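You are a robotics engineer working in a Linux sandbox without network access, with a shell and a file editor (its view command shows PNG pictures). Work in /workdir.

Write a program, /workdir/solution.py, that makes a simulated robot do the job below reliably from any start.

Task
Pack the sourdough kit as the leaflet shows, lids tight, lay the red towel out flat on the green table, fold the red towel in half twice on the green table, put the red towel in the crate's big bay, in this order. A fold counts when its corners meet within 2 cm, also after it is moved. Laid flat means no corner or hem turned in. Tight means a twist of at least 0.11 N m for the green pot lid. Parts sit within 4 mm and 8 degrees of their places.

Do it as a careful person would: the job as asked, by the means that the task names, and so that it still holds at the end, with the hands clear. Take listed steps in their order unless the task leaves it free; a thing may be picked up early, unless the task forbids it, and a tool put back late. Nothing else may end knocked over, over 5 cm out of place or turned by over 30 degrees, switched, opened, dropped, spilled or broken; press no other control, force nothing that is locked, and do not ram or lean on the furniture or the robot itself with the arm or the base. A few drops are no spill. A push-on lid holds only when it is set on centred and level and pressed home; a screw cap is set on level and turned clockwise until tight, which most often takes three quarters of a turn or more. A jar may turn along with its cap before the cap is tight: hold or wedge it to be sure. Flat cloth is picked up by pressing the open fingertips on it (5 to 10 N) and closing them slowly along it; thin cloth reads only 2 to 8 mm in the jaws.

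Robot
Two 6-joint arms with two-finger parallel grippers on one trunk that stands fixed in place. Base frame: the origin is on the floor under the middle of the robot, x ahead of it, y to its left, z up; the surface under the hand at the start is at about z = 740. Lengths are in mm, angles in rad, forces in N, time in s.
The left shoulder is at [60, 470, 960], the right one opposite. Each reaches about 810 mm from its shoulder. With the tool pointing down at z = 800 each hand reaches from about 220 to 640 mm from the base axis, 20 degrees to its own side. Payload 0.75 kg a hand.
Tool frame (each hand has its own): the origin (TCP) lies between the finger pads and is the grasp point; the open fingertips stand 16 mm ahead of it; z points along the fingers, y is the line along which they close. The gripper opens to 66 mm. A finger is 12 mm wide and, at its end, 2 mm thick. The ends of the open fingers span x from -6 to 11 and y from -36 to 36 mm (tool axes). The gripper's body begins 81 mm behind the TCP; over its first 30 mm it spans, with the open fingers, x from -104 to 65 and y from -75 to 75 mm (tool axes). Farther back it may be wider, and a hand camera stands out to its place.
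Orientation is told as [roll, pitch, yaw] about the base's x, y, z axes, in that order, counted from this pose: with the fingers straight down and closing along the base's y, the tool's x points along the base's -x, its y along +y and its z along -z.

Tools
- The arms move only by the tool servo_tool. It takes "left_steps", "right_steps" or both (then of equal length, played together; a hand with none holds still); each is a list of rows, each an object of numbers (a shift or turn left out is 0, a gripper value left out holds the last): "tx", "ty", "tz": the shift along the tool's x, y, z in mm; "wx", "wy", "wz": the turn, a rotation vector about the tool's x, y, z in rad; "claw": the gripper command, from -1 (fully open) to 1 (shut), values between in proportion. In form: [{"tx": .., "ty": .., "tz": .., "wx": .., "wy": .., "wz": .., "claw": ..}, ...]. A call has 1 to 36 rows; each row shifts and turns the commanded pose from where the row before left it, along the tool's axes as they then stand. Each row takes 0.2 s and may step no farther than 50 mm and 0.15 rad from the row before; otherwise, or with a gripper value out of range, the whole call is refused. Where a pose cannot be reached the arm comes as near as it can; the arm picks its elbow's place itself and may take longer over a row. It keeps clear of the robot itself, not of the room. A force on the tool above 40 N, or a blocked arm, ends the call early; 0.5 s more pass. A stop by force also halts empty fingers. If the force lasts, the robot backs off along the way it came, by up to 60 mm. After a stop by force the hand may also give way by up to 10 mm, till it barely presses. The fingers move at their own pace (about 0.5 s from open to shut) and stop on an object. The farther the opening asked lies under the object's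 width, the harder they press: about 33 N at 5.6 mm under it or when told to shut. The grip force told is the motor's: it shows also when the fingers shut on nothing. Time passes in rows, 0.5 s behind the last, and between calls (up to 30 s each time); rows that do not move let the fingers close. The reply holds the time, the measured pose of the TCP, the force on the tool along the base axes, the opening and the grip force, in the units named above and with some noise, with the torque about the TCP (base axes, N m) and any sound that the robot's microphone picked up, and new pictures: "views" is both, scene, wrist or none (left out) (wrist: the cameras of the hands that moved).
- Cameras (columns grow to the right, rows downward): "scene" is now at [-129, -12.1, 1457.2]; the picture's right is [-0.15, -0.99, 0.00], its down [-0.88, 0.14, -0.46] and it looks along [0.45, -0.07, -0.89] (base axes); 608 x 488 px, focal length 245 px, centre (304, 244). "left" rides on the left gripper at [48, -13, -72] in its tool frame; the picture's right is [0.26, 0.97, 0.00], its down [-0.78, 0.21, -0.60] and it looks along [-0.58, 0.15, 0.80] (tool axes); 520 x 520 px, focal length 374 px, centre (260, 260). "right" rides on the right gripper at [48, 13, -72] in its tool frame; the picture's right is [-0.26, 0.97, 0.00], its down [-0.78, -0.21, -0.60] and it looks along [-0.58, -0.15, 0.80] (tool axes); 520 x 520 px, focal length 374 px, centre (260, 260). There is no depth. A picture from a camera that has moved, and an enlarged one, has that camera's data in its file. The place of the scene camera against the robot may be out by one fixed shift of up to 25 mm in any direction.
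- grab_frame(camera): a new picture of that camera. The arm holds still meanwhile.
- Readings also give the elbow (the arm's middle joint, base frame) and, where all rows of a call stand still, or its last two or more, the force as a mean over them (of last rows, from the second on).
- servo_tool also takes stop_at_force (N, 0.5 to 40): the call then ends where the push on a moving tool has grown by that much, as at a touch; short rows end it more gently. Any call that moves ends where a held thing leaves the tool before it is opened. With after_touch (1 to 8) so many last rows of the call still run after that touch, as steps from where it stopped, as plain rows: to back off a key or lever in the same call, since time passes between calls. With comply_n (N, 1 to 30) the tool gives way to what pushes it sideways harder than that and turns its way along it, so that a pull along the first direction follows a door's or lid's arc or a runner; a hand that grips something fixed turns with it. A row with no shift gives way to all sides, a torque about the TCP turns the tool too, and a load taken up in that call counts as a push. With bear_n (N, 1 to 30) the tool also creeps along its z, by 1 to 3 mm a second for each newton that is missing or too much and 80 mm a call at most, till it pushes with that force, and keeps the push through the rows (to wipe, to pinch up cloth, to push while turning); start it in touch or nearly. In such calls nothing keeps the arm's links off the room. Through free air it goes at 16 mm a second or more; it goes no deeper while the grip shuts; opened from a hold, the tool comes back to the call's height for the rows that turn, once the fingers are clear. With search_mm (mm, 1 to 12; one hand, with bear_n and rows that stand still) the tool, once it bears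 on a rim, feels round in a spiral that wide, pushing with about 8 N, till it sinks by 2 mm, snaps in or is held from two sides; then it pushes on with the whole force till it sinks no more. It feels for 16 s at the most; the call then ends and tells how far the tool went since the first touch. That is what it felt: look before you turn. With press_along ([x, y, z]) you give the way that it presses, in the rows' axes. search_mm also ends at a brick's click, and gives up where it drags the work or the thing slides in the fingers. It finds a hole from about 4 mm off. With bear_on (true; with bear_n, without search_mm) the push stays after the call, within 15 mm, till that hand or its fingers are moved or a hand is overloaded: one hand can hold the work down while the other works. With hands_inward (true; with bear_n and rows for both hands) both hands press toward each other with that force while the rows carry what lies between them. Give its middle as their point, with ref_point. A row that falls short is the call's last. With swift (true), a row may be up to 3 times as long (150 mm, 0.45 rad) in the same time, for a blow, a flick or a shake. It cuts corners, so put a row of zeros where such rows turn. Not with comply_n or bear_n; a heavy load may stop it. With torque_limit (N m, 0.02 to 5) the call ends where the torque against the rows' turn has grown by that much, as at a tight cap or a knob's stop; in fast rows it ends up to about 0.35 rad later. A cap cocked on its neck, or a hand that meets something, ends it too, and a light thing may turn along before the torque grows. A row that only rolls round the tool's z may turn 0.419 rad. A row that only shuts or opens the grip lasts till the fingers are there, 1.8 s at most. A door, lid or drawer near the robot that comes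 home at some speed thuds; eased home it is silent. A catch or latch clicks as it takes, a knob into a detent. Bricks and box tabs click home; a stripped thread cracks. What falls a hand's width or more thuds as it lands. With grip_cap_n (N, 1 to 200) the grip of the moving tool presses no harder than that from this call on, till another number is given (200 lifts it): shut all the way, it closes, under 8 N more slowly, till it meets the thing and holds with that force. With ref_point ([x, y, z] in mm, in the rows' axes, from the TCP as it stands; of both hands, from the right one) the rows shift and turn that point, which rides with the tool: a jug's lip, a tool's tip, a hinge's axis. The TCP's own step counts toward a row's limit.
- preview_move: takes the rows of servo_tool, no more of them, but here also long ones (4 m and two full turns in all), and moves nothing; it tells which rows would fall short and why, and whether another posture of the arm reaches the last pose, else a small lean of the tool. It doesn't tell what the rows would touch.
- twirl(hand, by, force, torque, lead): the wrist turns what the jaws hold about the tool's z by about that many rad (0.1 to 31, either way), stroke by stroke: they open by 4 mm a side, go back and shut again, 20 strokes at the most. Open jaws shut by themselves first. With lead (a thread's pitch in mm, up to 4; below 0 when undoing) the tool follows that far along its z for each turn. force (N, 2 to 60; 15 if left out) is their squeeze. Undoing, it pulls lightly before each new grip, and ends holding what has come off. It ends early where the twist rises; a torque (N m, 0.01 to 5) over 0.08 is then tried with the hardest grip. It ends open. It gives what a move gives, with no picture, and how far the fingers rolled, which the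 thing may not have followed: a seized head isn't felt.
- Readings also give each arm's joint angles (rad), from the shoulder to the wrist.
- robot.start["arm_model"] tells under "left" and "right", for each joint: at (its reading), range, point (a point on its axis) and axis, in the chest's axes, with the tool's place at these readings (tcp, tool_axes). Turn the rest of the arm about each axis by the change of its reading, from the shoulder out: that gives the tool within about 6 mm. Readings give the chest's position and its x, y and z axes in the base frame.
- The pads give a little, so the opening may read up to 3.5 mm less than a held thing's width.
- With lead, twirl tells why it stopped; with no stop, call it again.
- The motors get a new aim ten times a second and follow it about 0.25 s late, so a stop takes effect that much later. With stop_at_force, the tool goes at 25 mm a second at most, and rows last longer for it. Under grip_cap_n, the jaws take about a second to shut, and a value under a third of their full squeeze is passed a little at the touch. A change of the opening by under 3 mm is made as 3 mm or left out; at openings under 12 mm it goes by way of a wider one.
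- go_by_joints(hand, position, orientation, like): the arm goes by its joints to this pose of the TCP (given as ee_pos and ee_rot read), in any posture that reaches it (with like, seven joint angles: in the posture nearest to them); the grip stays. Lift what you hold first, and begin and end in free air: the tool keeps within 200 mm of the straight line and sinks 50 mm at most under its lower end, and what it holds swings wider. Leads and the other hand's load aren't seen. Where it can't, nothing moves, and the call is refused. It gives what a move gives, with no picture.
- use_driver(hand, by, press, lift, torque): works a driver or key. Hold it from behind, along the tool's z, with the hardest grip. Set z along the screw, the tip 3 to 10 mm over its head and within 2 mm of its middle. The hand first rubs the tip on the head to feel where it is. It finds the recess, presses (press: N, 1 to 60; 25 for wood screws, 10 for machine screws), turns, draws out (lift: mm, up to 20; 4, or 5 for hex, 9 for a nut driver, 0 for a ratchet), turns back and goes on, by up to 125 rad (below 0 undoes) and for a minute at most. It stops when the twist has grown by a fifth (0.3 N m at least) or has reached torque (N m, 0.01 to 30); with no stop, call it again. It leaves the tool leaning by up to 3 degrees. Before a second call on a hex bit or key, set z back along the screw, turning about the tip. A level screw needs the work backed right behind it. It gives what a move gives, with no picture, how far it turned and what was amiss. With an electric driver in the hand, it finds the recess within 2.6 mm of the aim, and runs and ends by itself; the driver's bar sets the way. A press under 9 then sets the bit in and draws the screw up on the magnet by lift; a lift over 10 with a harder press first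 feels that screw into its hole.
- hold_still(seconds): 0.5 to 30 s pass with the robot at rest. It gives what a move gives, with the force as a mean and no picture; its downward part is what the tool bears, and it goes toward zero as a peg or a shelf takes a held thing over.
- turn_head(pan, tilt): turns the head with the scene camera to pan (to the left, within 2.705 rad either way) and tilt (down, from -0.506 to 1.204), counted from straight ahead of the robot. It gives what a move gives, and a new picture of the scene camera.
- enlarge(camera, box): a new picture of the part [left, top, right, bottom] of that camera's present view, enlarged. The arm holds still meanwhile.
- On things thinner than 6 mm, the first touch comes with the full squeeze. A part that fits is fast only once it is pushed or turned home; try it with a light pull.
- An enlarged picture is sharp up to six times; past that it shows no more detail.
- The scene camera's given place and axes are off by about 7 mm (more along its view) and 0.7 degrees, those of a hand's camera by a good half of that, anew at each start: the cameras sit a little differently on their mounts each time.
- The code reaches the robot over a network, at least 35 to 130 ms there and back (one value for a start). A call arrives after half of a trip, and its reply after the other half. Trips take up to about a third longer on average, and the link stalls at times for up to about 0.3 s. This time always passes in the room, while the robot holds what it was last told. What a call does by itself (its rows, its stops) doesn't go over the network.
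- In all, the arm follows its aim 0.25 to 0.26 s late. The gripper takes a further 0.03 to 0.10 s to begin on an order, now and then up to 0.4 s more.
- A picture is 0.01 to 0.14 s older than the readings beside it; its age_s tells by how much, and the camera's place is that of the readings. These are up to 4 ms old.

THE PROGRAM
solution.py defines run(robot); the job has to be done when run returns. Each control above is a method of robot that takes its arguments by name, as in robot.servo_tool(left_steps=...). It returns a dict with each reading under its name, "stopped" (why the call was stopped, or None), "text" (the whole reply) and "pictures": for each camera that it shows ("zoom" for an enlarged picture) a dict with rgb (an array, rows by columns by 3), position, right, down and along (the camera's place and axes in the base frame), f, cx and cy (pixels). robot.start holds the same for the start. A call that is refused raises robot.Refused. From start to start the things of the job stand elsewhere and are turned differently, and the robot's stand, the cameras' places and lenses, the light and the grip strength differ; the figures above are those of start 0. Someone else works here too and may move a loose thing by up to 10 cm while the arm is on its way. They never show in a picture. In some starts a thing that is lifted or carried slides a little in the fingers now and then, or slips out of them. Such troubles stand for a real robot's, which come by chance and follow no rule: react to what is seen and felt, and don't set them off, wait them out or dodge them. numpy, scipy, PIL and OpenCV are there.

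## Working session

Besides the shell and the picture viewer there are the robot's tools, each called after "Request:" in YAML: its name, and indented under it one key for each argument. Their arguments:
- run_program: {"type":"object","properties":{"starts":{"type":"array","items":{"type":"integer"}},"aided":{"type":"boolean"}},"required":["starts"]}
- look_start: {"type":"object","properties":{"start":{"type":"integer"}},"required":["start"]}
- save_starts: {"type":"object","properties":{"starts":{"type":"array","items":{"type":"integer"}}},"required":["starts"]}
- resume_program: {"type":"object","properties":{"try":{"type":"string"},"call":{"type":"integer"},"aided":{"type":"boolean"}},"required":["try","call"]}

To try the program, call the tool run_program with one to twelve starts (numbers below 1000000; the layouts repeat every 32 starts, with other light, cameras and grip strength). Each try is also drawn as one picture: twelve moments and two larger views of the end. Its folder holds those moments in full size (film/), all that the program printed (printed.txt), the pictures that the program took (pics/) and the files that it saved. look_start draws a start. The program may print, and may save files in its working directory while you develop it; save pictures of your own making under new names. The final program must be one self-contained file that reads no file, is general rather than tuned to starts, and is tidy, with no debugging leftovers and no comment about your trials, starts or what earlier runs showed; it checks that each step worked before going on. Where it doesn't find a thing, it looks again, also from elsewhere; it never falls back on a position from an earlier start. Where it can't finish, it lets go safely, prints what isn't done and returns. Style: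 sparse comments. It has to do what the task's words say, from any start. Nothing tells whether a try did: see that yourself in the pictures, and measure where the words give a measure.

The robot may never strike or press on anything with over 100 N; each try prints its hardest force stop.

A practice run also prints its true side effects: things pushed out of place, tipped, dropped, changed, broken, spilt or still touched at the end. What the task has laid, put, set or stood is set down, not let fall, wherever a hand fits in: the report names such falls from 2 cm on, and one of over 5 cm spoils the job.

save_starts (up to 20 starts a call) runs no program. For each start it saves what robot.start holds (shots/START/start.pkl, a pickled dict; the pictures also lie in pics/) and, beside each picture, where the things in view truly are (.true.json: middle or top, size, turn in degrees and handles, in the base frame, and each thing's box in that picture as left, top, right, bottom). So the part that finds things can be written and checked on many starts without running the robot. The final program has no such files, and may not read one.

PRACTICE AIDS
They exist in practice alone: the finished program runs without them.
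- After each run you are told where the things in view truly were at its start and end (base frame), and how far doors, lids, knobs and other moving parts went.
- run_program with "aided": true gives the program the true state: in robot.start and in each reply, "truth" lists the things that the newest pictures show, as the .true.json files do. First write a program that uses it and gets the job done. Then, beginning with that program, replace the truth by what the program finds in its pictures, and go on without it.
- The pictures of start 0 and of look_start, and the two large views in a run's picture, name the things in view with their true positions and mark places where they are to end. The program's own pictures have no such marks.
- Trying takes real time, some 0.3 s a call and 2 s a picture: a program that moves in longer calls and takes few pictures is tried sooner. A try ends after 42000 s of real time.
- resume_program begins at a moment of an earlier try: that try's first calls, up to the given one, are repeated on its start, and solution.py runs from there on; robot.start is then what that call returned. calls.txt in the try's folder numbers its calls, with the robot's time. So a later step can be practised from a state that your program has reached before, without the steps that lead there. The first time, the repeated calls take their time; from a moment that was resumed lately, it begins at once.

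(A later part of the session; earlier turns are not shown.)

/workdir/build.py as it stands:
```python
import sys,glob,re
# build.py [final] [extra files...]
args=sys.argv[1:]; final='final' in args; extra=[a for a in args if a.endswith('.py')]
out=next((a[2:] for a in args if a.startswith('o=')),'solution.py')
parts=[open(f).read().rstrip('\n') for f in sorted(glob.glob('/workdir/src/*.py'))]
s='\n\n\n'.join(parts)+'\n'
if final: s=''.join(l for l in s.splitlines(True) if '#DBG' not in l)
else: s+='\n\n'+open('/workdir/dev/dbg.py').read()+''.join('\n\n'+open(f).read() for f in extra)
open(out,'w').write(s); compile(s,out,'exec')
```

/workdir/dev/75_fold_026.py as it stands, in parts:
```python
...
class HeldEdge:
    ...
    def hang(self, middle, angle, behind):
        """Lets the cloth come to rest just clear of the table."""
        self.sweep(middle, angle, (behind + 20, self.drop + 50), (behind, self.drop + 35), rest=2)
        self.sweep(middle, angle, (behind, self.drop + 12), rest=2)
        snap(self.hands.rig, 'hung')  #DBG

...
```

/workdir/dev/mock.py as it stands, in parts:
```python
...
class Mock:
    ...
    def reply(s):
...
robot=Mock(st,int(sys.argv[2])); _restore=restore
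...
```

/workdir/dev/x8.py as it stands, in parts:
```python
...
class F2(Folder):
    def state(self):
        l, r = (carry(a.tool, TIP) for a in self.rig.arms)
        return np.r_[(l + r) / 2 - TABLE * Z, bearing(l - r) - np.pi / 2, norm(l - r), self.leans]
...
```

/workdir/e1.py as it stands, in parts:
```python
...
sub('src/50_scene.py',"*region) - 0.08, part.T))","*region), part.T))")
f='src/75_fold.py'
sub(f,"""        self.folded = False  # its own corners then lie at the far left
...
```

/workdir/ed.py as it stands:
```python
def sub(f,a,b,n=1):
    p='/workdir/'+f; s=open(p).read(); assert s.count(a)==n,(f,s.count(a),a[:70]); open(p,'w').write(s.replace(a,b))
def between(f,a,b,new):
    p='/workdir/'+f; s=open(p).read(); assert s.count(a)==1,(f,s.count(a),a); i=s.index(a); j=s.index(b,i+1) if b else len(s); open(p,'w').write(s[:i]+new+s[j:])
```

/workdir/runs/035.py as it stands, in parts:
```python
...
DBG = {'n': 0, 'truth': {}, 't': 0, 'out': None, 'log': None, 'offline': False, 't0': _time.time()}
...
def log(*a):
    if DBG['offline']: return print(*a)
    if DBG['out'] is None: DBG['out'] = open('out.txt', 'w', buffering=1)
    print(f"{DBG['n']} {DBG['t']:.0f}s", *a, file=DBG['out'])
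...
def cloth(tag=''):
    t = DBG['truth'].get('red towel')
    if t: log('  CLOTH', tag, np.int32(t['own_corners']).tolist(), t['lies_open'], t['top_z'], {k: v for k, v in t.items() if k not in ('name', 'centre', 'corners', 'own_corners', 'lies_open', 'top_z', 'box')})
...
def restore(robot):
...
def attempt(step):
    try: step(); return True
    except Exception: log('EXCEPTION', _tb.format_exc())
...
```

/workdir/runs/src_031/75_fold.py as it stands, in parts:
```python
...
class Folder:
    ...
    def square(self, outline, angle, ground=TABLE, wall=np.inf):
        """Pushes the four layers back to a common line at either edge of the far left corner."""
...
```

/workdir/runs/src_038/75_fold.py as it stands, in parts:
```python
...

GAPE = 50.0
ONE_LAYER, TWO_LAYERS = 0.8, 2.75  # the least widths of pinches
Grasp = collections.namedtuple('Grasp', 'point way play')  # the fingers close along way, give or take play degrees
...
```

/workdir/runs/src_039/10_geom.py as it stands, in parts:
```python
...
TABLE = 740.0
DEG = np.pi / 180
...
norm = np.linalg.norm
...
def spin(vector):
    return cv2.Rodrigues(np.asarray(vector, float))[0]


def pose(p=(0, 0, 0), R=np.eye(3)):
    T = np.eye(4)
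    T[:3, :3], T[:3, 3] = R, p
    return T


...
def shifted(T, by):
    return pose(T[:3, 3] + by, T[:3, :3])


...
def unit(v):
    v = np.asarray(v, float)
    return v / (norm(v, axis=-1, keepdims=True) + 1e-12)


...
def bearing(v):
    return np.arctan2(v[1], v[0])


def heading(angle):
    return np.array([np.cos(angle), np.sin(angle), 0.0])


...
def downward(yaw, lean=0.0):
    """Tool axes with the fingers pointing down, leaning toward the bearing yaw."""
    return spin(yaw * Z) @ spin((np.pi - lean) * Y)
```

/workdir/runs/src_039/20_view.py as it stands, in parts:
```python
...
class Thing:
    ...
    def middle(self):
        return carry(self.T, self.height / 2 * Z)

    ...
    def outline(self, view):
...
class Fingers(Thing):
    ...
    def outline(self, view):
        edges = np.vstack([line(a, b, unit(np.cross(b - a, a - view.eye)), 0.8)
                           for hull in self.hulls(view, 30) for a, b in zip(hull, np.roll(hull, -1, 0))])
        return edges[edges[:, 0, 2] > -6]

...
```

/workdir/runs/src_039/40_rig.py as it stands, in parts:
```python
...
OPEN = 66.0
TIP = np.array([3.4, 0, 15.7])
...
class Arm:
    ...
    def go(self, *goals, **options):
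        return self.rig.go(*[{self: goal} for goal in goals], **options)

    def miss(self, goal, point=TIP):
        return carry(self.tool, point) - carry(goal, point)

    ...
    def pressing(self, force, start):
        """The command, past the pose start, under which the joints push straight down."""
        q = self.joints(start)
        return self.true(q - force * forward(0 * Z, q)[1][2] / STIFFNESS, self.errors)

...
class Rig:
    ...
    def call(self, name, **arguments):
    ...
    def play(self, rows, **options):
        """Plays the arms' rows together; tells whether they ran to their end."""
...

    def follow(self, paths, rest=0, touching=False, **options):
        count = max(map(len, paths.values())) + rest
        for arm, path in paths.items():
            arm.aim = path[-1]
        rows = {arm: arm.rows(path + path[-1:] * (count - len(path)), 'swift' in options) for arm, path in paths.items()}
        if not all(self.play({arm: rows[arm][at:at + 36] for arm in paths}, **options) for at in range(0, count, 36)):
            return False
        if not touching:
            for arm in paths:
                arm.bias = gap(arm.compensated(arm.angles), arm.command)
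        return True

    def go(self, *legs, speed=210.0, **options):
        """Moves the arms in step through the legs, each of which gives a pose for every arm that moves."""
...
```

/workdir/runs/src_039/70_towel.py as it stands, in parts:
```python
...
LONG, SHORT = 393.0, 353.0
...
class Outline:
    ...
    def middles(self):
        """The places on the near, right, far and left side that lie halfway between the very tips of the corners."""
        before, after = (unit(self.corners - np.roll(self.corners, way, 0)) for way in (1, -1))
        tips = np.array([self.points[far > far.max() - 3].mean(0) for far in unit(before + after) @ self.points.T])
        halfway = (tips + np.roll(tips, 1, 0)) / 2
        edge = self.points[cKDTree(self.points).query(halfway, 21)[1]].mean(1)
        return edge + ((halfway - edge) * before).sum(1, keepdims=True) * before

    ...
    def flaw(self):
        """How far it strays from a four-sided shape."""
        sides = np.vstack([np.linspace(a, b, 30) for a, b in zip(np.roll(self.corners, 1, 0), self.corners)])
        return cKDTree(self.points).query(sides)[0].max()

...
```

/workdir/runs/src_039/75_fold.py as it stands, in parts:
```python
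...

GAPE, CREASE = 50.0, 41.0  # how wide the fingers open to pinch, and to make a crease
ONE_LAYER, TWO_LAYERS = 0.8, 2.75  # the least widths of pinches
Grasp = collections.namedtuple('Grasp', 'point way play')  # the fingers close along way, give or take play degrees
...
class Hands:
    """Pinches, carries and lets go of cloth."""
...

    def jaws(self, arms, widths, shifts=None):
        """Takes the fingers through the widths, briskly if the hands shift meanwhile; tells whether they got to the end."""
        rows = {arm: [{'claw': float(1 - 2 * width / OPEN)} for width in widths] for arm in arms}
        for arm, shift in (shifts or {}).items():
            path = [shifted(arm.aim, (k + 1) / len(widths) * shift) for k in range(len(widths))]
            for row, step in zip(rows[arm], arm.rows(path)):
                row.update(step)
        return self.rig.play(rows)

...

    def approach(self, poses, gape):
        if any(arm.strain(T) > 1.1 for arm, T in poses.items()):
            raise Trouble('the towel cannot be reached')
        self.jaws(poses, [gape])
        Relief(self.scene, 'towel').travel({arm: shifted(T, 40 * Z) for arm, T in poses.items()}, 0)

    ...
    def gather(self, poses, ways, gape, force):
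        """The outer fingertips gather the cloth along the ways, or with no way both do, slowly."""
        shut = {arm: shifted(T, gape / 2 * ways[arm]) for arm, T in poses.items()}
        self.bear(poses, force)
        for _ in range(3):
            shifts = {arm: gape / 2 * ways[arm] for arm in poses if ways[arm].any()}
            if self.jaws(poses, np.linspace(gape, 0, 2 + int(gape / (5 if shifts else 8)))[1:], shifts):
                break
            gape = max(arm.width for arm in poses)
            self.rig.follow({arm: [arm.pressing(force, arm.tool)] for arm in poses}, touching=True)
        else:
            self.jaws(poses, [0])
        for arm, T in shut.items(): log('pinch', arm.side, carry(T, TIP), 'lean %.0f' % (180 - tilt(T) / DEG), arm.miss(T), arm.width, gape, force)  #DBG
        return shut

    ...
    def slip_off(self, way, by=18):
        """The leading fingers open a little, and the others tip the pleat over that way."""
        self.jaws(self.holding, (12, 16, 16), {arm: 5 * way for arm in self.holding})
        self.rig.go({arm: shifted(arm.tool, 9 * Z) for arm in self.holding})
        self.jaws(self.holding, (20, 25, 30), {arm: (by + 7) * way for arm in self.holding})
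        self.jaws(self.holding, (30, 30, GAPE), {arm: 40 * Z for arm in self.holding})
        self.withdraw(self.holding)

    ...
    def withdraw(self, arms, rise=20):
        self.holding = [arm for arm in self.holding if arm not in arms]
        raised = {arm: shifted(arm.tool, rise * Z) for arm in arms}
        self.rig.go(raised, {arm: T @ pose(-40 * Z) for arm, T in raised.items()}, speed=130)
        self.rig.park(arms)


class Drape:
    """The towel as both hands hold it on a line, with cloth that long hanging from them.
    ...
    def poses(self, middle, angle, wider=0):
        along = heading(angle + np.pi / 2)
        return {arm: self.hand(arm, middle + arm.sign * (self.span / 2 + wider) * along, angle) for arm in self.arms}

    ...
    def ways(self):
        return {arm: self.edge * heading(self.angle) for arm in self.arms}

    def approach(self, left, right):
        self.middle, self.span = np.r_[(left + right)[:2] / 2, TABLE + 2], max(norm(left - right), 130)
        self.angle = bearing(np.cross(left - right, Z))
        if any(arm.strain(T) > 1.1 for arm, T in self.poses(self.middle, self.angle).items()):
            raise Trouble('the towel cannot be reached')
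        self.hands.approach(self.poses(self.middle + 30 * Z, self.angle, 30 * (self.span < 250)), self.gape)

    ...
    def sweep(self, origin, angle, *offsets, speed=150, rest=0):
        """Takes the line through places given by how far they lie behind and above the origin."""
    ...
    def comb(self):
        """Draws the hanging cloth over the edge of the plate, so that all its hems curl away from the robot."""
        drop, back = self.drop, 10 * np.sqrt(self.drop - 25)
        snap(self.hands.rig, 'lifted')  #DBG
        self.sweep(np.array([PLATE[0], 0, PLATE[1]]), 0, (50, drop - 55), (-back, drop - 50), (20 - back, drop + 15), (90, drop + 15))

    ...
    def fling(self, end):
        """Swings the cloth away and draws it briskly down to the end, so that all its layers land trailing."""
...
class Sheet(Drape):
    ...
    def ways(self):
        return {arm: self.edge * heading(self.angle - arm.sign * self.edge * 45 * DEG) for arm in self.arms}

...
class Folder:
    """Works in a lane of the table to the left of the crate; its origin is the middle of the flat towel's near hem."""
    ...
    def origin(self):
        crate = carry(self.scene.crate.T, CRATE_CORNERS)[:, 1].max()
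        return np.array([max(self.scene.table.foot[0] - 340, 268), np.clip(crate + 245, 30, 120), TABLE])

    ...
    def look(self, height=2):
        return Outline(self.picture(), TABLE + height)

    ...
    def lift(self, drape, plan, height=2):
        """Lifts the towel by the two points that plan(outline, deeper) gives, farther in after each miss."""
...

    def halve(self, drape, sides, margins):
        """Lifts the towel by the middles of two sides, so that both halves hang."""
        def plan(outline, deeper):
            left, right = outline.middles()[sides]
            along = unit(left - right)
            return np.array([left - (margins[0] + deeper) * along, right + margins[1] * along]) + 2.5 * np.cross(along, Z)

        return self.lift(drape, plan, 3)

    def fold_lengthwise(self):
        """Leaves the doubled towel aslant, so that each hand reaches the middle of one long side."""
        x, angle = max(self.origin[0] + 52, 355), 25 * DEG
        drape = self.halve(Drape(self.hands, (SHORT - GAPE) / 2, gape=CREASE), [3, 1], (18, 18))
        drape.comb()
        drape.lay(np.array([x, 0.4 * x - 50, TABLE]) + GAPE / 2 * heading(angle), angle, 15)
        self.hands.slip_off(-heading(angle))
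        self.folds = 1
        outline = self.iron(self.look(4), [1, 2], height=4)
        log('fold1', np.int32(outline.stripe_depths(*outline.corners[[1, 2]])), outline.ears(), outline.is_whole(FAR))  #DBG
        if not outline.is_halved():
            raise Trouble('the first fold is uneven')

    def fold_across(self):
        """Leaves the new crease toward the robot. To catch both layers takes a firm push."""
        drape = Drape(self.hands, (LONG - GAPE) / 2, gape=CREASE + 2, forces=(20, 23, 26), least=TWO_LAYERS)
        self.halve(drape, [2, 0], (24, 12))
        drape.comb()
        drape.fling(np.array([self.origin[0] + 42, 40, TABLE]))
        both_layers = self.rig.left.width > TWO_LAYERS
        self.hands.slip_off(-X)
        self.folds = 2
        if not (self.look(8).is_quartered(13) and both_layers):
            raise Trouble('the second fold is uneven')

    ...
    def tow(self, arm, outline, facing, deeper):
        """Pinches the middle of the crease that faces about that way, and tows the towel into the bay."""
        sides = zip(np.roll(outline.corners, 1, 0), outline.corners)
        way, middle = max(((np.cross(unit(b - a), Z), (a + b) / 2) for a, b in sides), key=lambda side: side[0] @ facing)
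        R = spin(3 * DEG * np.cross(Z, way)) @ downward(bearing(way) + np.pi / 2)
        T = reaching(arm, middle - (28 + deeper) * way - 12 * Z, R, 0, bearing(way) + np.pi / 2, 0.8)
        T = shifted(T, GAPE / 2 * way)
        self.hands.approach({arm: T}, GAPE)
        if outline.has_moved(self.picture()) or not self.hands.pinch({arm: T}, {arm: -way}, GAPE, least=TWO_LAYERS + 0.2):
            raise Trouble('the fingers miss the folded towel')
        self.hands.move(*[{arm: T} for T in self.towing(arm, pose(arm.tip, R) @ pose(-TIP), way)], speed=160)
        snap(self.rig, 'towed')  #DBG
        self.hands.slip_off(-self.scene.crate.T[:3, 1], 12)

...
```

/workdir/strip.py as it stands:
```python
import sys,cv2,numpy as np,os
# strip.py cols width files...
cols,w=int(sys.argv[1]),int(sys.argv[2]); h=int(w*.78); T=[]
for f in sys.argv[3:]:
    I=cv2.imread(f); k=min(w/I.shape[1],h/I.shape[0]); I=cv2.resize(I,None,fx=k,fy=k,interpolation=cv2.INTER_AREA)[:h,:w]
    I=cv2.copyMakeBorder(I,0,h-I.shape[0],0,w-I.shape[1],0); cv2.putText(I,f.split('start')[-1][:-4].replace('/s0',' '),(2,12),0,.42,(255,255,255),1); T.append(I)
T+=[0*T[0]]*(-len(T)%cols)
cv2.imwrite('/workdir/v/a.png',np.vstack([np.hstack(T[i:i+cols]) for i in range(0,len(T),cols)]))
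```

```bash
cd /workdir && grep -A1 "stopped in row 1 (.*the held" runs/03[0-9]_start*/out.txt | cut -c1-150; ls dev/*.py | tr '\n' ' ' | sed 's/dev\///g' | tr ' ' '\n' | grep -v "^t[0-9]" | tr '\n' ' '; ls *.py; grep -l STATE *.py dev/*.py | head; cat mkstate.py dev/mkstate.py 2>/dev/null
```

```text
runs/031_start41/out.txt:1428 2094s   ! servo_tool {'stopped': 'stopped in row 1 (right hand): the held thing left the tool; the commanded pose is now
runs/031_start41/out.txt-1428 2094s   moved False [('left', array([  2.9,   3.1, -11.6]), 3.9, 16, [-0.2, 0.5, -1.6]), ('right', array([-5.3, -6.4, -8
--
runs/035_start8/out.txt:229 354s   ! servo_tool {'stopped': 'stopped in row 1 (left hand): the held thing left the tool; the commanded pose is now the
runs/035_start8/out.txt-229 354s   moved False [('left', array([ 0.3,  1.9, -2.1]), 0.4, 11, [-0.5, 1.0, -0.6]), ('right', array([-1.6, -0.6, -1.5]), 
runs/035_start8/out.txt:230 355s   ! servo_tool {'stopped': 'stopped in row 1 (left hand): the held thing left the tool; the commanded pose is now the
runs/035_start8/out.txt-230 355s TROUBLE the towel slipped out of the fingers
--
runs/037_start74/out.txt:1462 2163s   ! servo_tool {'stopped': 'stopped in row 1 (left hand): the held thing left the tool; the commanded pose is now 
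runs/037_start74/out.txt-1462 2163s   moved False [('left', array([-4.4,  3. , -4.7]), 0.0, 4, [-2.2, 1.0, -1.0]), ('right', array([ -6.4,  -6.2, -11.
70_towel_021.py 75_fold_026.py an1.py base0.py chain.py col0.py crate0.py crate1.py dbg.py fin0.py geo0.py h1.py h2.py h3.py h4.py ident.py kin0.py kmock.py lib.py mock.py plan_pic.py replay.py state.py tl.py tm.py vis0.py vv.py x1.py x10.py x11.py x12.py x13.py x14.py x15.py x16.py x2.py x2_028.py x3.py x4.py x5.py x6.py x7.py x8.py x9.py x9b.py build.py
camerr.py
ck.py
e1.py
ed.py
lay.py
mont.py
pick.py
pick2.py
solution.py
strip.py
ck.py
solution.py
dev/dbg.py
dev/mock.py
dev/state.py
dev/t23.py
dev/x3.py
```

```bash
cd /workdir && cat ck.py && python3 - <<'E'
from ed import *
f='src/75_fold.py'
sub(f,"GAPE, CREASE = 50.0, 41.0  # how wide the fingers open to pinch, and to make a crease\n","GAPE = 50.0\n")
between(f,"    def halve(self","    def fold_lengthwise",'''    def halve(self, drape, sides, margins, beyond):
        """Lifts the towel from just beyond the middles of two sides, so that both halves hang."""
        def plan(outline, deeper):
            left, right = outline.middles()[sides]
            along = unit(left - right)
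            return np.array([left - (margins[0] + deeper) * along, right + margins[1] * along]) + beyond * np.cross(along, Z)

        return self.lift(drape, plan, 3)

''')
sub(f,"gape=CREASE), [3, 1], (18, 18))","gape=38), [3, 1], (18, 18), 2.5)")
sub(f,"gape=CREASE + 2, forces=(20, 23, 26), least=TWO_LAYERS)\n        self.halve(drape, [2, 0], (24, 12))","forces=(20, 23, 26), least=TWO_LAYERS)\n        self.halve(drape, [2, 0], (24, 12), 5)")
E
cat > dev/x17.py <<'E'
def peek(rig, tag, cams=('left',)):
    for c in cams:
        cv2.imwrite(f"s{DBG['n']:04d}_{tag}_{c}.jpg", np.asarray(rig.call('grab_frame', camera=c)['pictures'][c]['rgb'])[..., ::-1])
    offsets(tag)
def offsets(tag):
    T = DBG['truth']['red towel']; C = np.array(T['own_corners'])
    if 'order' not in DBG: return
    C = C[DBG['order']]; u = spin(-42 * DEG * Z) @ unit((C.mean(0) - T['centre']) * (1, 1, 0))
    if C[:, 2].mean() > 775: log('OFF', tag, 'hang', np.int32(C[:, 2].min() - C[:, 2]), 'y', np.int32(C[:, 1] - C[:, 1].max()))
    else: log('OFF', tag, *[np.int32(np.round(C @ w - (C @ w).max())) for w in (u, np.cross(Z, u))], 'gap %.0f' % norm(C[:, None] - C, axis=2).max())
def begin(robot):
    rig, s, more = restore(robot); f = Folder(rig, s)
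    s.pots, s.lids, s.packed, s.parts = [], [], [], []; s.rest.T = None; s.survey = lambda *a: None
    return rig, s, f
def order():
    C = np.array(DBG['truth']['red towel']['own_corners']); near = sorted(np.argsort(C[:, 0])[:2], key=lambda k: C[k, 0])
    DBG['order'] = DBG.get('fixed') or near + [{0: 3, 3: 0, 1: 2, 2: 1}[k] for k in near[::-1]]
_jaws = Hands.jaws
def stepwise(self, arms, widths, shifts=None):
    if shifts or widths[-1] > 0: return _jaws(self, arms, widths, shifts)
    for width in widths:
        if not _jaws(self, arms, [width]): return False
        log('   step', [(arm.width, self.rig.reply[arm.side + '_grip_force'], self.rig.reply[arm.side + '_ft_force'][2]) for arm in arms])
    return True
def snap(rig, tag, cams=()): offsets(tag)
E
cat > dev/e.py <<'E'
def run(robot):
    rig, s, f = begin(robot); Hands.jaws = stepwise; DBG['fixed'] = [1, 0, 3, 2]
    drape = Drape(f.hands, (LONG - GAPE) / 2, forces=(20,), least=1)
    f.halve(drape, [2, 0], (24, 12), 5); peek(rig, 'lifted', ('left', 'right'))
    drape.comb(); peek(rig, 'combed'); cloth('combed')
    drape.fling(np.array([f.origin[0] + 42, 40, TABLE])); peek(rig, 'laid', ('left', 'right'))
    h = f.hands; h.jaws(h.holding, (12, 16, 16), {arm: -5 * X for arm in h.holding})
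    rig.go({arm: shifted(arm.tool, 9 * Z) for arm in h.holding})
    h.jaws(h.holding, (20, 25, 30), {arm: -25 * X for arm in h.holding})
    h.jaws(h.holding, (30, 30, OPEN), {arm: 40 * Z for arm in h.holding})
    T = pose([325, 175, TABLE + 12], downward(-90 * DEG, 48 * DEG)) @ pose(-TIP); rig.left.go(shifted(T, 40 * Z), T); peek(rig, 'side')
    h.withdraw(h.holding, 50); o = f.look(8); log('SEEN', np.int32(sorted(cv2.minAreaRect(np.float32(o.points[:, :2]))[1])), o.flaw(), o.area)
    attempt(lambda: f.tow(rig.right, f.look(14), -X, 0)); offsets('end')
E
sed -i 's/R = spin(3 \* DEG \* np.cross(Z, way)) @ downward(bearing(way) + np.pi \/ 2)/R = spin(8 * DEG * np.cross(Z, way)) @ downward(bearing(way) + np.pi \/ 2)/; s/middle - (28 + deeper) \* way/middle - (31 + deeper) * way/' src/75_fold.py; grep -n "^def attempt" dev/*.py; ls runs/039_start2/ck_*
```

```text
# ck.py rundir:call ... : states after those calls of the tries' own logs, keyed by the robot's time
import sys,zlib,base64
exec(open('/workdir/dev/lib.py').read())
S={}
for arg in sys.argv[1:]:
    d,n=arg.split(':'); n=int(n)
    f=max(f for f in glob.glob(f'runs/{d}/ck_*.pkl') if int(os.path.basename(f)[3:7])<=n); n0=int(os.path.basename(f)[3:7])
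    st=pickle.load(open(f,'rb')); L=list(stream(d))
    for name,k,r,_ in L[n0:n]:
        for a in st['arms']:
            rows=k.get(a['side']+'_steps',[])
            for row in rows: a['command']=a['command']@nudged(pose(),np.array([row.get(x,0) for x in ROW_KEYS],float))
            if rows and ('bear_n' in k or r['stopped']): a['command']=reading(r,a['side']); a['bias']=np.zeros(6)
    t=[r['time_s'] for _,_,r,_ in L[:n] if 'time_s' in r][-1]; st['more']['name']=arg; S[t]=st; print(arg,t)
open('/workdir/dev/state.py','w').write('STATE = %r\n'%base64.b64encode(zlib.compress(pickle.dumps(S))))
dev/ident.py:11:def attempt(step):
runs/039_start2/ck_0202_aside.pkl
runs/039_start2/ck_0312_flat.pkl
runs/039_start2/ck_0346_fold1.pkl
runs/039_start2/ck_0386_aside.pkl
runs/039_start2/ck_0508_flat.pkl
runs/039_start2/ck_0530_aside.pkl
runs/039_start2/ck_0707_flat.pkl
runs/039_start2/ck_0741_fold1.pkl
runs/039_start2/ck_0772_fold2.pkl
```

```bash
cd /workdir && export OMP_NUM_THREADS=1; sed -i 's/\[1, 0, 3, 2\]/[2, 3, 0, 1]/; s/48 \* DEG/42 * DEG/' dev/e.py; python3 ck.py 039_start2:346 && python3 dev/mock.py runs/039_start2/ck_0346_fold1.pkl 0 dev/ident.py dev/x17.py dev/e.py 2>&1 | grep -v "near " | tail -5 | cut -c1-160; python3 ck.py 039_start2:346; python3 build.py dev/ident.py dev/state.py dev/x17.py dev/e.py
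```

```text
039_start2:346 557.2
                            ~~~^^^^^^^^^^^^^^
  File "/workdir/src/40_rig.py", line 16, in __init__
    self.shoulder = np.array(rig.reply['arm_model'][side]['point'][1]) + np.round(rig.reply['chest position'])
                             ~~~~~~~~~^^^^^^^^^^^^^
KeyError: 'arm_model'
039_start2:346 557.2
```

```bash
cd /workdir && export OMP_NUM_THREADS=1; python3 dev/mock.py runs/039_start2/ck_0346_fold1.pkl 0 dev/ident.py dev/x17.py dev/e.py 2>&1 | tail -14 | head -9| cut -c1-160; grep -n "argv" dev/mock.py | cut -c1-220; cat dev/ident.py dev/x17.py dev/e.py > /tmp/all.py; python3 dev/mock.py runs/039_start2/ck_0346_fold1.pkl 0 /tmp/all.py 2>&1 | grep -v "near " | tail -12 | cut -c1-160
```

```text
Traceback (most recent call last):
  File "/workdir/dev/mock.py", line 71, in <module>
    run(robot); print('time',robot.t)
    ~~~^^^^^^^
  File "/workdir/src/90_run.py", line 33, in run
    rig = Rig(robot)
  File "/workdir/src/40_rig.py", line 198, in __init__
    self.left, self.right = Arm(self, 'left'), Arm(self, 'right')
                            ~~~^^^^^^^^^^^^^^
64:st=pickle.load(open(sys.argv[1],'rb')); st['more']['name']='mock'; STATE=base64.b64encode(zlib.compress(pickle.dumps({0:st})))
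65:exec(open(sys.argv[3]).read()); snap=checkpoint=lambda *a,**k:None
68:robot=Mock(st,int(sys.argv[2])); _restore=restore
Traceback (most recent call last):
  File "/workdir/dev/mock.py", line 71, in <module>
    run(robot); print('time',robot.t)
    ~~~^^^^^^^
  File "<string>", line 53, in run
  File "<string>", line 38, in begin
  File "/workdir/dev/mock.py", line 70, in restore
    r=_restore(robot); robot.rig=r[0]; return r
  File "/workdir/dev/dbg.py", line 85, in restore
    for t in [s.table, s.crate, s.rest] + s.parts: t.T = st['things'][t.name]
                                                         ~~~~~~~~~~~~^^^^^^^^
KeyError: 'scraper'
```

```bash
cd /workdir && export OMP_NUM_THREADS=1; sed -i "s/t.T = st\['things'\]\[t.name\]/t.T = st['things'].get(t.name)/" dev/dbg.py; sed -i "s/    T = DBG\['truth'\]\['red towel'\]; C/    if DBG['offline']: return\n    T = DBG['truth']['red towel']; C/; s/^def peek(rig, tag, cams=('left',)):/def peek(rig, tag, cams=('left',)):\n    if DBG['offline']: return/" dev/x17.py; cat > dev/m17.py <<'E'
_begin = begin
def begin(robot):
    rig, s, f = _begin(robot); x = max(f.origin[0] + 52, 355); robot.P[:] = np.array([x, .4 * x - 50, 741]) + np.abs(robot.U[:, :1] - SHORT / 2) * heading(25 * DEG) + (robot.U[:, 1:] - LONG / 2) * heading(115 * DEG)
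    return rig, s, f
E
cat > ex.sh <<'E'
export OMP_NUM_THREADS=1; cd /workdir; cat dev/ident.py dev/x17.py dev/m17.py dev/e.py > /tmp/all.py; python3 dev/mock.py runs/039_start2/ck_0346_fold1.pkl 0 /tmp/all.py 2>&1 | grep -v "near " | tail -${1:-3} | cut -c1-160; python3 build.py dev/ident.py dev/state.py dev/x17.py dev/e.py
E
bash ex.sh 12
```

```text
  File "/workdir/src/75_fold.py", line 420, in lift
    elif drape.pick_up():
         ~~~~~~~~~~~~~^^
  File "/workdir/src/75_fold.py", line 191, in pick_up
    held = self.hands.pinch(poses, ways, self.gape, **self.pinching)
  File "/workdir/src/75_fold.py", line 104, in pinch
    shut = self.gather(thin, ways, gape, force)
  File "/workdir/src/75_fold.py", line 88, in gather
    if self.jaws(poses, np.linspace(gape, 0, 2 + int(gape / (5 if shifts else 8)))[1:], shifts):
       ~~~~~~~~~^^^^^^^^^^^^^^^^^^^^^^^^^^^^^^^^^^^^^^^^^^^^^^^^^^^^^^^^^^^^^^^^^^^^^^^^^^^^^^^
  File "<string>", line 51, in stepwise
KeyError: 'left_grip_force'
```

```bash
cd /workdir && sed -i "s/self.rig.reply\[arm.side + '_grip_force'\]/self.rig.reply.get(arm.side + '_grip_force')/" dev/x17.py; bash ex.sh 8
```

```text
EXCEPTION Traceback (most recent call last):
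  File "<string>", line 12, in attempt
  File "<string>", line 70, in <lambda>
  File "/workdir/src/75_fold.py", line 595, in tow
    raise Trouble('the fingers miss the folded towel')
Trouble: the fingers miss the folded towel

time 59.60000000000025
```

Request:
resume_program:
  try: "039_start2"
  call: 346
  aided: true

```text
start 2: the program ran to its end; ended at 653 s after 56 calls; force stops 0; side effects: sk starter on the floor; sk flour on the floor; sk flour lid on the floor; sk seed on the floor; sk seed lid on the floor; sk salt on the floor; picture: runs/040_start2/film.png
truly, at the start (base frame, mm): sourdough kit crate middle [601.0, -340.0, 758.0], turned -119.0 degrees; starter pot middle [514.0, 232.0, 771.0], turned 154.0 degrees; flour pot middle [348.0, 358.0, 768.0], turned -118.0 degrees; seed pot middle [606.0, 85.0, 765.0], turned -117.0 degrees; salt pot middle [610.0, 405.0, 762.0], turned -74.0 degrees; round flour brush middle [424.0, 236.0, 768.0], turned 0.0 degrees; small bowl scraper middle [533.0, 440.0, 776.0], turned -112.0 degrees; green pot lid middle [604.0, 278.0, 747.0], turned 161.0 degrees; yellow pot lid middle [488.0, 95.0, 747.0], turned -158.0 degrees; purple pot lid middle [507.0, 334.0, 747.0], turned -180.0 degrees; blue pot lid middle [320.0, 178.0, 747.0], turned -120.0 degrees; red towel middle [410.0, -37.0, 758.0], its own corners [[470.0, 22.0, 741.0], [540.0, -83.0, 752.0], [350.0, -58.0, 741.0], [351.0, 77.0, 741.0]], 29% lying open; green table top [600.0, -20.0, 740.0], turned -90.0 degrees; crate's big bay top [656.0, -370.0, 745.0], turned -119.0 degrees; scraper rest middle [533.0, 440.0, 749.0], turned -112.0 degrees
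truly, at the end (base frame, mm): sourdough kit crate middle [464.0, -419.0, 758.0], turned -9.0 degrees; green pot lid middle [591.0, 351.0, 747.0], turned 164.0 degrees; red towel middle [485.0, -344.0, 749.0], its own corners [[426.0, -233.0, 752.0], [429.0, -237.0, 754.0], [419.0, -235.0, 746.0], [425.0, -233.0, 749.0]], 26% lying open; green table top [600.0, -20.0, 740.0], turned -90.0 degrees; crate's big bay top [474.0, -358.0, 745.0], turned -9.0 degrees
```

```bash
cd /workdir && cat > off.sh <<'E'
grep -h "OFF\|step \[\|raised\|SEEN\|Trouble:\|stopped in\|Error\|VARIANT\|pinch" runs/$1_start*/out.txt | sed 's/ [0-9]*s / /' | cut -c1-${2:-110}
E
bash off.sh 040; python3 strip.py 3 520 runs/040_start2/s*_left.jpg runs/040_start2/s*_right.jpg && echo ok
```

```text
10    step [(42.0, 0.0, 19.2), (43.2, 0.1, 17.8)]
11    step [(35.7, 0.0, 18.9), (35.7, 0.0, 19.0)]
12    step [(27.8, 0.1, 20.7), (28.7, 0.0, 18.9)]
13    step [(21.5, 0.0, 18.4), (20.6, 0.0, 18.3)]
14    step [(14.5, 0.0, 18.9), (12.8, 5.3, 16.1)]
15   ! servo_tool {'stopped': 'stopped in row 1 (right hand): the held thing left the tool; the commanded pose
16   ! servo_tool {'stopped': 'stopped in row 1 (left hand): the held thing left the tool; the commanded pose 
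17    step [(4.1, 25.9, 3.1), (6.7, 3.3, 3.3)]
17 pinch left [512.  159.3 742. ] lean 17 [-2.2 -0.3  1.5] 4.1 7.5 20
17 pinch right [387.8 101.2 742. ] lean 33 [-0.   3.2  0.5] 6.7 7.5 20
18   raised [('left', 4.1), ('right', 6.7)]
38 SEEN [183 202] 10.519003647029388 0.2562350851199113
46 pinch right [319.8  44.7 742. ] lean 8 [-8.3  3.9 -0.9] 6.7 50.0 9
47   raised [('right', 4.6)]
ok
```

View /workdir/v/a.png

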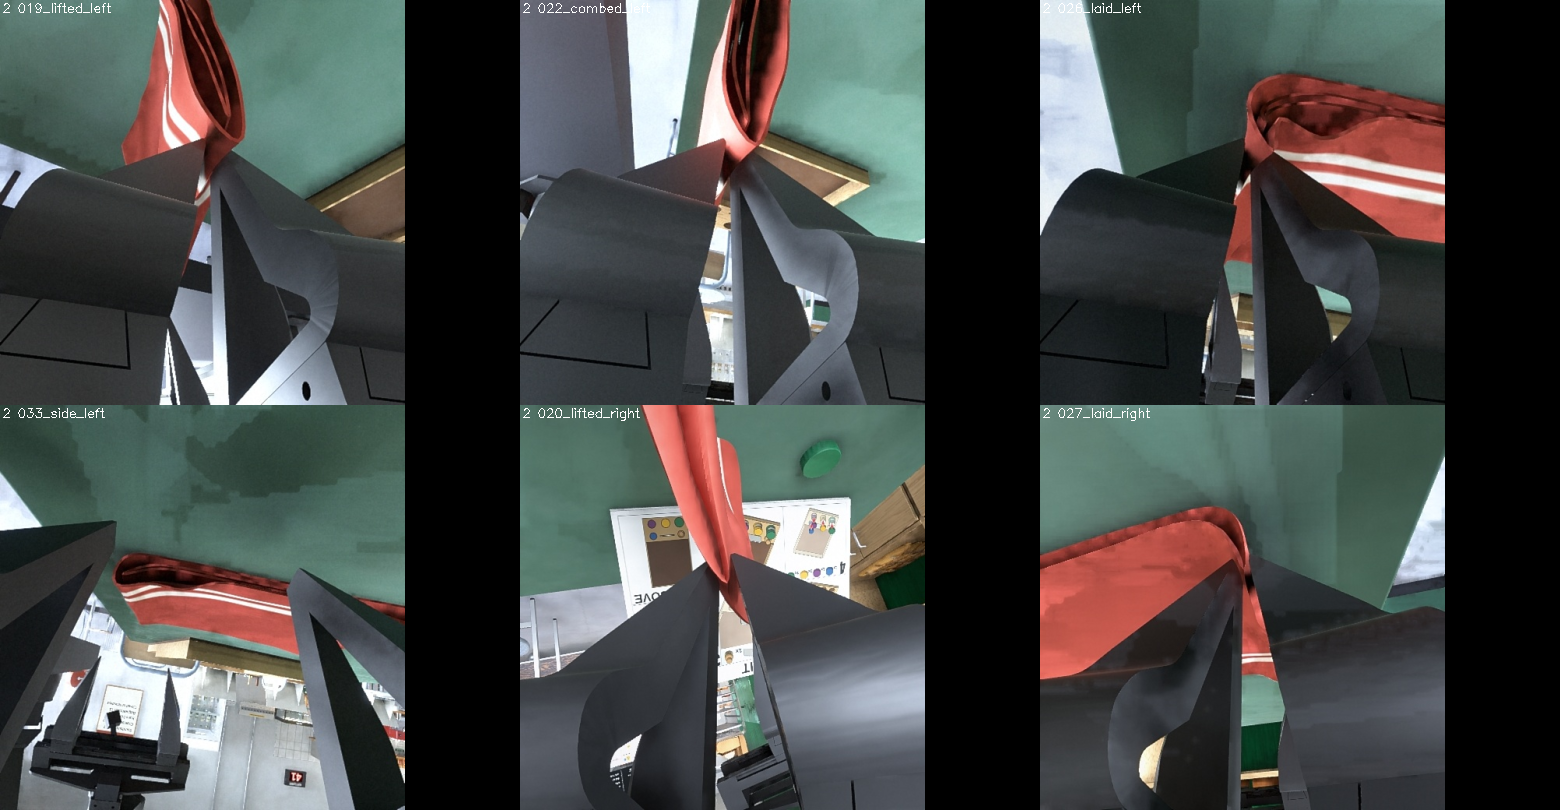

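```bash
cd /workdir/dev && export OMP_NUM_THREADS=1; python3 t111.py 040/2 | head -1; grep CLOTH ../runs/040_start2/out.txt | cut -c1-120; cd ..; cat >> dev/x17.py <<'E'
def seen(f):
    o = f.look(8); offsets('released'); log('SEEN', np.int32(sorted(cv2.minAreaRect(np.float32(o.points[:, :2]))[1])), '%.0f %.3f' % (o.flaw(), o.area))
E
cat > dev/e.py <<'E'
def run(robot):
    rig, s, f = begin(robot); DBG['order'] = [2, 3, 0, 1]
    drape = Drape(f.hands, (LONG - GAPE) / 2, forces=(20,), least=1)
    f.halve(drape, [2, 0], (24, 12), 5); drape.comb()
    end = np.array([f.origin[0] + 72, 40, TABLE]); drape.fling(end)
    drape.sweep(end, 0, (-30, 7), speed=80); offsets('dragged')
    drape.sweep(end, 0, (-36, 3), speed=80); peek(rig, 'low')
    f.hands.slip_off(-X); seen(f)
E
bash ex.sh 2
```

```text
040/2 0 z28 -15,-4,0,-3 | 1 z10 -15,-4,0,-3 | 4 z3 -16,-4,0,-3 | 21 z2 -14,-3,0,-3 | 22 z16 -14,-3,0,-4 | 23 z71 -12,-2,0,-4 | 24 z15 -4,0,0,-4
3 560s   CLOTH  [[607, -8, 741], [610, -7, 741], [447, 350, 747], [441, 349, 746]] 0.51 754.0 {}
23 600s   CLOTH combed [[302, 81, 845], [312, 81, 851], [271, 84, 849], [283, 82, 846]] 0.05 1047.0 {}
38 620s   CLOTH  [[485, 136, 745], [482, 136, 747], [469, 144, 742], [481, 135, 744]] 0.26 758.0 {}
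40 620s   CLOTH  [[485, 136, 745], [482, 136, 747], [469, 144, 742], [481, 135, 744]] 0.26 758.0 {}
SEEN [169 231] 27 0.214
time 41.80000000000005
```

Request:
resume_program:
  try: "039_start2"
  call: 346
  aided: true

```text
start 2: the program ran to its end; ended at 610 s after 28 calls; force stops 0; side effects: sk starter on the floor; sk flour on the floor; sk flour lid on the floor; sk seed on the floor; sk seed lid on the floor; sk salt on the floor; picture: runs/041_start2/film.png
truly, at the start (base frame, mm): sourdough kit crate middle [601.0, -340.0, 758.0], turned -119.0 degrees; starter pot middle [514.0, 232.0, 771.0], turned 154.0 degrees; flour pot middle [348.0, 358.0, 768.0], turned -118.0 degrees; seed pot middle [606.0, 85.0, 765.0], turned -117.0 degrees; salt pot middle [610.0, 405.0, 762.0], turned -74.0 degrees; round flour brush middle [424.0, 236.0, 768.0], turned 0.0 degrees; small bowl scraper middle [533.0, 440.0, 776.0], turned -112.0 degrees; green pot lid middle [604.0, 278.0, 747.0], turned 161.0 degrees; yellow pot lid middle [488.0, 95.0, 747.0], turned -158.0 degrees; purple pot lid middle [507.0, 334.0, 747.0], turned -180.0 degrees; blue pot lid middle [320.0, 178.0, 747.0], turned -120.0 degrees; red towel middle [410.0, -37.0, 758.0], its own corners [[470.0, 22.0, 741.0], [540.0, -83.0, 752.0], [350.0, -58.0, 741.0], [351.0, 77.0, 741.0]], 29% lying open; green table top [600.0, -20.0, 740.0], turned -90.0 degrees; crate's big bay top [656.0, -370.0, 745.0], turned -119.0 degrees; scraper rest middle [533.0, 440.0, 749.0], turned -112.0 degrees
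truly, at the end (base frame, mm): sourdough kit crate middle [464.0, -419.0, 758.0], turned -9.0 degrees; green pot lid middle [591.0, 351.0, 747.0], turned 164.0 degrees; red towel middle [395.0, 46.0, 744.0], its own corners [[491.0, 130.0, 744.0], [489.0, 130.0, 746.0], [477.0, 134.0, 742.0], [491.0, 124.0, 743.0]], 25% lying open; green table top [600.0, -20.0, 740.0], turned -90.0 degrees; crate's big bay top [474.0, -358.0, 745.0], turned -9.0 degrees
```

```bash
cd /workdir && bash off.sh 041
```

```text
10 pinch left [511.9 159.4 742. ] lean 17 [0.2 0.9 0.6] 6.4 50.0 20
10 pinch right [387.9 101.  742. ] lean 33 [-0.6  2.3  0.5] 8.4 50.0 20
11   raised [('left', 5.5), ('right', 6.7)]
12 OFF lifted hang [-6 -1  0 -7] y [  0 -18 -35 -59]
14 OFF hung [-30 -20  -6   0] [  0 -13 -27 -35] gap 46
16 OFF laid [-15  -1   0  -3] [ 0 -9 -4 -3] gap 17
17 OFF dragged [-14  -1   0  -3] [ 0 -9 -5 -3] gap 16
19 OFF low [-14  -1   0  -3] [  0 -10  -4  -4] gap 16
27 OFF released [-14   0   0  -2] [  0 -10  -4  -4] gap 17
27 SEEN [180 202] 8 0.254
```

```bash
cd /workdir && cat >> dev/x17.py <<'E'
def swing(d, end, rows, tag, tail=((-30, 7),)):
    rows = np.array(rows) * (1, d.drop); d.flung = True
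    if d.middle[2] < TABLE + 60: d.sweep(end, 0, (30, 100))
    d.sweep(end, 0, rows[0] + (0, 10), rows[0], rest=3)
    middles = [end + (b, 0, a) for b, a in rows[1:]]; legs = [d.poses(m, 0) for m in middles]
    d.hands.rig.follow({arm: [leg[arm] for leg in legs] for arm in d.arms}, touching=True, swift=True); d.middle = middles[-1]; offsets(tag + ' flung')
    d.sweep(end, 0, *tail, speed=80); offsets(tag + ' laid')
E
cat > dev/e.py <<'E'
def run(robot):
    rig, s, f = begin(robot); DBG['order'] = [2, 3, 0, 1]
    d = Drape(f.hands, (LONG - GAPE) / 2, forces=(20,), least=1)
    f.halve(d, [2, 0], (24, 12), 5); d.comb()
    end = np.array([f.origin[0] + 72, 40, TABLE]); out = [(50, 1.08), (155, 1.08), (260, 1.04)]
    swing(d, end, out + [(142, .62), (42, .16), (0, .06), (-20, .05)], 'B')
    swing(d, end, out + [(190, .45), (90, .1), (20, .05), (-15, .05)], 'C')
    d.sweep(end, 0, (30, 100), (110, 170)); d.flung = False; offsets('half up')
    d.sweep(end, 0, (72, 112), (25, 58), (5, 24), (-10, 8), (-30, 7), speed=120); offsets('E laid')
    f.hands.slip_off(-X); seen(f)
E
bash ex.sh 2; sed -n 1,3p runs/041_start2/calls.txt; tail -1 runs/041_start2/calls.txt
```

```text
SEEN [145 206] 20 0.169
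time 50.80000000000013
1 3.6 s servo_tool
2 4.8 s turn_head
3 5.9 s hold_still
374 609.6 s enlarge
```

Request:
resume_program:
  try: "039_start2"
  call: 346
  aided: true

```text
start 2: the program ran to its end; ended at 619 s after 31 calls; force stops 0; side effects: sk starter on the floor; sk flour on the floor; sk flour lid on the floor; sk seed on the floor; sk seed lid on the floor; sk salt on the floor; picture: runs/042_start2/film.png
truly, at the start (base frame, mm): sourdough kit crate middle [601.0, -340.0, 758.0], turned -119.0 degrees; starter pot middle [514.0, 232.0, 771.0], turned 154.0 degrees; flour pot middle [348.0, 358.0, 768.0], turned -118.0 degrees; seed pot middle [606.0, 85.0, 765.0], turned -117.0 degrees; salt pot middle [610.0, 405.0, 762.0], turned -74.0 degrees; round flour brush middle [424.0, 236.0, 768.0], turned 0.0 degrees; small bowl scraper middle [533.0, 440.0, 776.0], turned -112.0 degrees; green pot lid middle [604.0, 278.0, 747.0], turned 161.0 degrees; yellow pot lid middle [488.0, 95.0, 747.0], turned -158.0 degrees; purple pot lid middle [507.0, 334.0, 747.0], turned -180.0 degrees; blue pot lid middle [320.0, 178.0, 747.0], turned -120.0 degrees; red towel middle [410.0, -37.0, 758.0], its own corners [[470.0, 22.0, 741.0], [540.0, -83.0, 752.0], [350.0, -58.0, 741.0], [351.0, 77.0, 741.0]], 29% lying open; green table top [600.0, -20.0, 740.0], turned -90.0 degrees; crate's big bay top [656.0, -370.0, 745.0], turned -119.0 degrees; scraper rest middle [533.0, 440.0, 749.0], turned -112.0 degrees
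truly, at the end (base frame, mm): sourdough kit crate middle [464.0, -419.0, 758.0], turned -9.0 degrees; starter pot middle [342.0, 652.0, 31.0], turned -142.0 degrees; flour pot middle [322.0, 600.0, 28.0], turned -4.0 degrees; small bowl scraper middle [373.0, 730.0, 2.0], turned -177.0 degrees; green pot lid middle [591.0, 351.0, 747.0], turned 164.0 degrees; yellow pot lid middle [419.0, 759.0, 11.0], turned -5.0 degrees; purple pot lid middle [452.0, 728.0, 15.0], turned 36.0 degrees; blue pot lid middle [369.0, 725.0, 11.0], turned 60.0 degrees; red towel middle [385.0, 42.0, 745.0], its own corners [[486.0, 121.0, 741.0], [487.0, 120.0, 746.0], [407.0, 128.0, 742.0], [416.0, 129.0, 741.0]], 25% lying open; green table top [600.0, -20.0, 740.0], turned -90.0 degrees; crate's big bay top [474.0, -358.0, 745.0], turned -9.0 degrees
```

```bash
cd /workdir && bash off.sh 042
```

```text
10 pinch left [511.9 159.4 742. ] lean 17 [-0.7  0.3  0.6] 6.7 50.0 20
10 pinch right [387.9 101.  742. ] lean 33 [-0.2  1.4  0.5] 6.4 50.0 20
11   raised [('left', 4.1), ('right', 6.1)]
12 OFF lifted hang [-13  -1   0  -7] y [  0 -41 -55 -79]
15 OFF B flung [-16  -4   0  -4] [ 0 -9 -7 -6] gap 18
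16 OFF B laid [-16  -4   0  -5] [ 0 -9 -8 -7] gap 18
19 OFF C flung [-73 -62   0 -54] [  0  -1 -20 -66] gap 78
20 OFF C laid [-74 -62   0  -1] [  0  -1 -20 -21] gap 76
21 OFF half up [-54 -48  -1   0] [  0  -6 -64 -72] gap 90
22 OFF E laid [-78 -68  -1   0] [  0   0 -20 -22] gap 81
30 OFF released [-77 -68  -1   0] [  0  -1 -21 -22] gap 80
30 SEEN [182 200] 10 0.245
```

```bash
cd /workdir && python3 - <<'E'
from ed import *
f='src/40_rig.py'
between(f,"    def follow(self, paths","        if not touching:",'''    def rows(self, paths, rest=0, swift=False):
        count = max(map(len, paths.values())) + rest
        for arm, path in paths.items():
            arm.aim = path[-1]
        return {arm: arm.rows(path + path[-1:] * (count - len(path)), swift) for arm, path in paths.items()}

    def follow(self, paths, rest=0, touching=False, **options):
        rows = self.rows(paths, rest, 'swift' in options)
        count = max(map(len, rows.values()))
        if not all(self.play({arm: rows[arm][at:at + 36] for arm in paths}, **options) for at in range(0, count, 36)):
            return False
''')
f='src/75_fold.py'
between(f,"    def jaws(self","    def approach(self, poses",'''    def jaws(self, arms, widths, shifts=None, before=None):
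        """Takes the fingers through the widths, briskly if the hands shift meanwhile; tells whether they got to the end."""
        rows = {arm: [{'claw': float(1 - 2 * width / OPEN)} for width in widths] for arm in arms}
        for arm, shift in (shifts or {}).items():
            path = [shifted(arm.aim, (k + 1) / len(widths) * shift) for k in range(len(widths))]
            for row, step in zip(rows[arm], arm.rows(path)):
                row.update(step)
        return self.rig.play({arm: before[arm] + rows[arm] for arm in rows} if before else rows)

    def descents(self, poses, force):
        return {arm: arm.path(shifted(T, 8 * Z), 90) + arm.path(arm.pressing(force, T), 70, shifted(T, 8 * Z))
                for arm, T in poses.items()}

    def bear(self, poses, force):
        self.rig.follow(self.descents(poses, force), touching=True)

''')
between(f,"        self.bear(poses, force)\n        for _ in range(3):","        else:\n            self.jaws(poses, [0])",'''        paths = self.descents(poses, force)
        for _ in range(3):
            shifts = {arm: gape / 2 * ways[arm] for arm in poses if ways[arm].any()}
            widths = np.linspace(gape, 0, 2 + int(gape / (5 if shifts else 8)))[1:]
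            if self.jaws(poses, widths, shifts, self.rig.rows(paths, rest=3)):
                break
            gape = max(arm.width for arm in poses)
            paths = {arm: [arm.pressing(force, arm.tool)] for arm in poses}
''')
sub(f,"    def fold_across(self):",'''    def square(self, outline):
        """Pats the loose ends of the layers into line with one finger; the other passes above them."""
        arm, (_, _, corner, near) = self.rig.left, outline.corners
        way = unit(near - corner)
        R, fingertip = spin(14 * DEG * np.cross(way, Z)) @ downward(bearing(way) + np.pi / 2), TIP + OPEN / 2 * Y
        T = pose(np.r_[corner[:2], TABLE] + 14 * np.cross(Z, way) - 12 * way, R) @ pose(-fingertip)
        self.hands.approach({arm: T}, OPEN)
        self.hands.bear({arm: T}, 3)
        snap(self.rig, 'before', ['left'])  #DBG
        self.rig.follow({arm: arm.path(arm.pressing(3, shifted(T, 28 * way)), 40, arm.aim)}, touching=True)
        snap(self.rig, 'patted', ['left']); log('  patted', arm.miss(T, fingertip))  #DBG
        self.hands.withdraw([arm])

    def fold_across(self):''')
E
sed -i "s/^def snap(rig, tag, cams=()): offsets(tag)/def snap(rig, tag, cams=()): peek(rig, tag, cams)/" dev/x17.py; grep -n "def downward" -A4 src/*.py; grep -n "def reaching" -A14 src/*.py
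cat > dev/e.py <<'E'
def run(robot):
    rig, s, f = begin(robot); DBG['order'] = [2, 3, 0, 1]
    d = Drape(f.hands, (LONG - GAPE) / 2, forces=(20,), least=1)
    f.halve(d, [2, 0], (24, 12), 5); d.comb(); d.fling(np.array([f.origin[0] + 42, 40, TABLE]))
    f.hands.slip_off(-X); o = f.look(4); offsets('released'); f.square(o); seen(f)
    attempt(lambda: f.tow(rig.right, f.look(14), -X, 0)); offsets('end')
E
bash ex.sh 14
```

```text
src/10_geom.py:94:def downward(yaw, lean=0.0):
src/10_geom.py-95-    """Tool axes with the fingers pointing down, leaning toward the bearing yaw."""
src/10_geom.py-96-    return spin(yaw * Z) @ spin((np.pi - lean) * Y)
src/55_plan.py:15:def reaching(arm, point, R, least=0, toward=None, ease=0.6):
src/55_plan.py-16-    """The pose with the fingertips at the point and the axes R leant outward by as nearly least degrees as will do."""
src/55_plan.py-17-    axis, options = np.cross(heading(arm.radial(point) if toward is None else toward), Z), []
src/55_plan.py-18-    for lean in sorted(range(0, 85, 2), key=lambda lean: abs(lean - least)):
src/55_plan.py-19-        T = pose(point, spin(lean * DEG * axis) @ R) @ pose(-TIP)
src/55_plan.py-20-        options.append((arm.strain(T), T))
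src/55_plan.py-21-        if options[-1][0] < ease:
src/55_plan.py-22-            break
src/55_plan.py-23-    return min(options, key=first)[1]
src/55_plan.py-24-
src/55_plan.py-25-
src/55_plan.py-26-def slanted(T, point):
src/55_plan.py-27-    """The pose leant a little more about that point of the tool."""
src/55_plan.py-28-    return pose(carry(T, point), spin(9 * DEG * unit(np.cross(T[:3, 2], Z))) @ T[:3, :3]) @ pose(-point)
src/55_plan.py-29-
  patted [-29.15   1.54  -2.65]
  look 0.20 39 [174.03 161.64 251.19 141.52] [[334, -37], [474, -117], [435, 130], [294, 131]]
SEEN [156 240] 39 0.196
  look 0.19 37 [173.34 158.56 247.92 140.77] [[330, -37], [469, -115], [431, 129], [291, 130]]
pinch right [341.19  53.67 742.  ] lean 8 [-2.46 -5.44 -0.  ] 2.5 50.0 9
  raised [('right', 2.5)]
EXCEPTION Traceback (most recent call last):
  File "<string>", line 12, in attempt
  File "<string>", line 72, in <lambda>
  File "/workdir/src/75_fold.py", line 612, in tow
    raise Trouble('the fingers miss the folded towel')
Trouble: the fingers miss the folded towel

time 66.40000000000032
```

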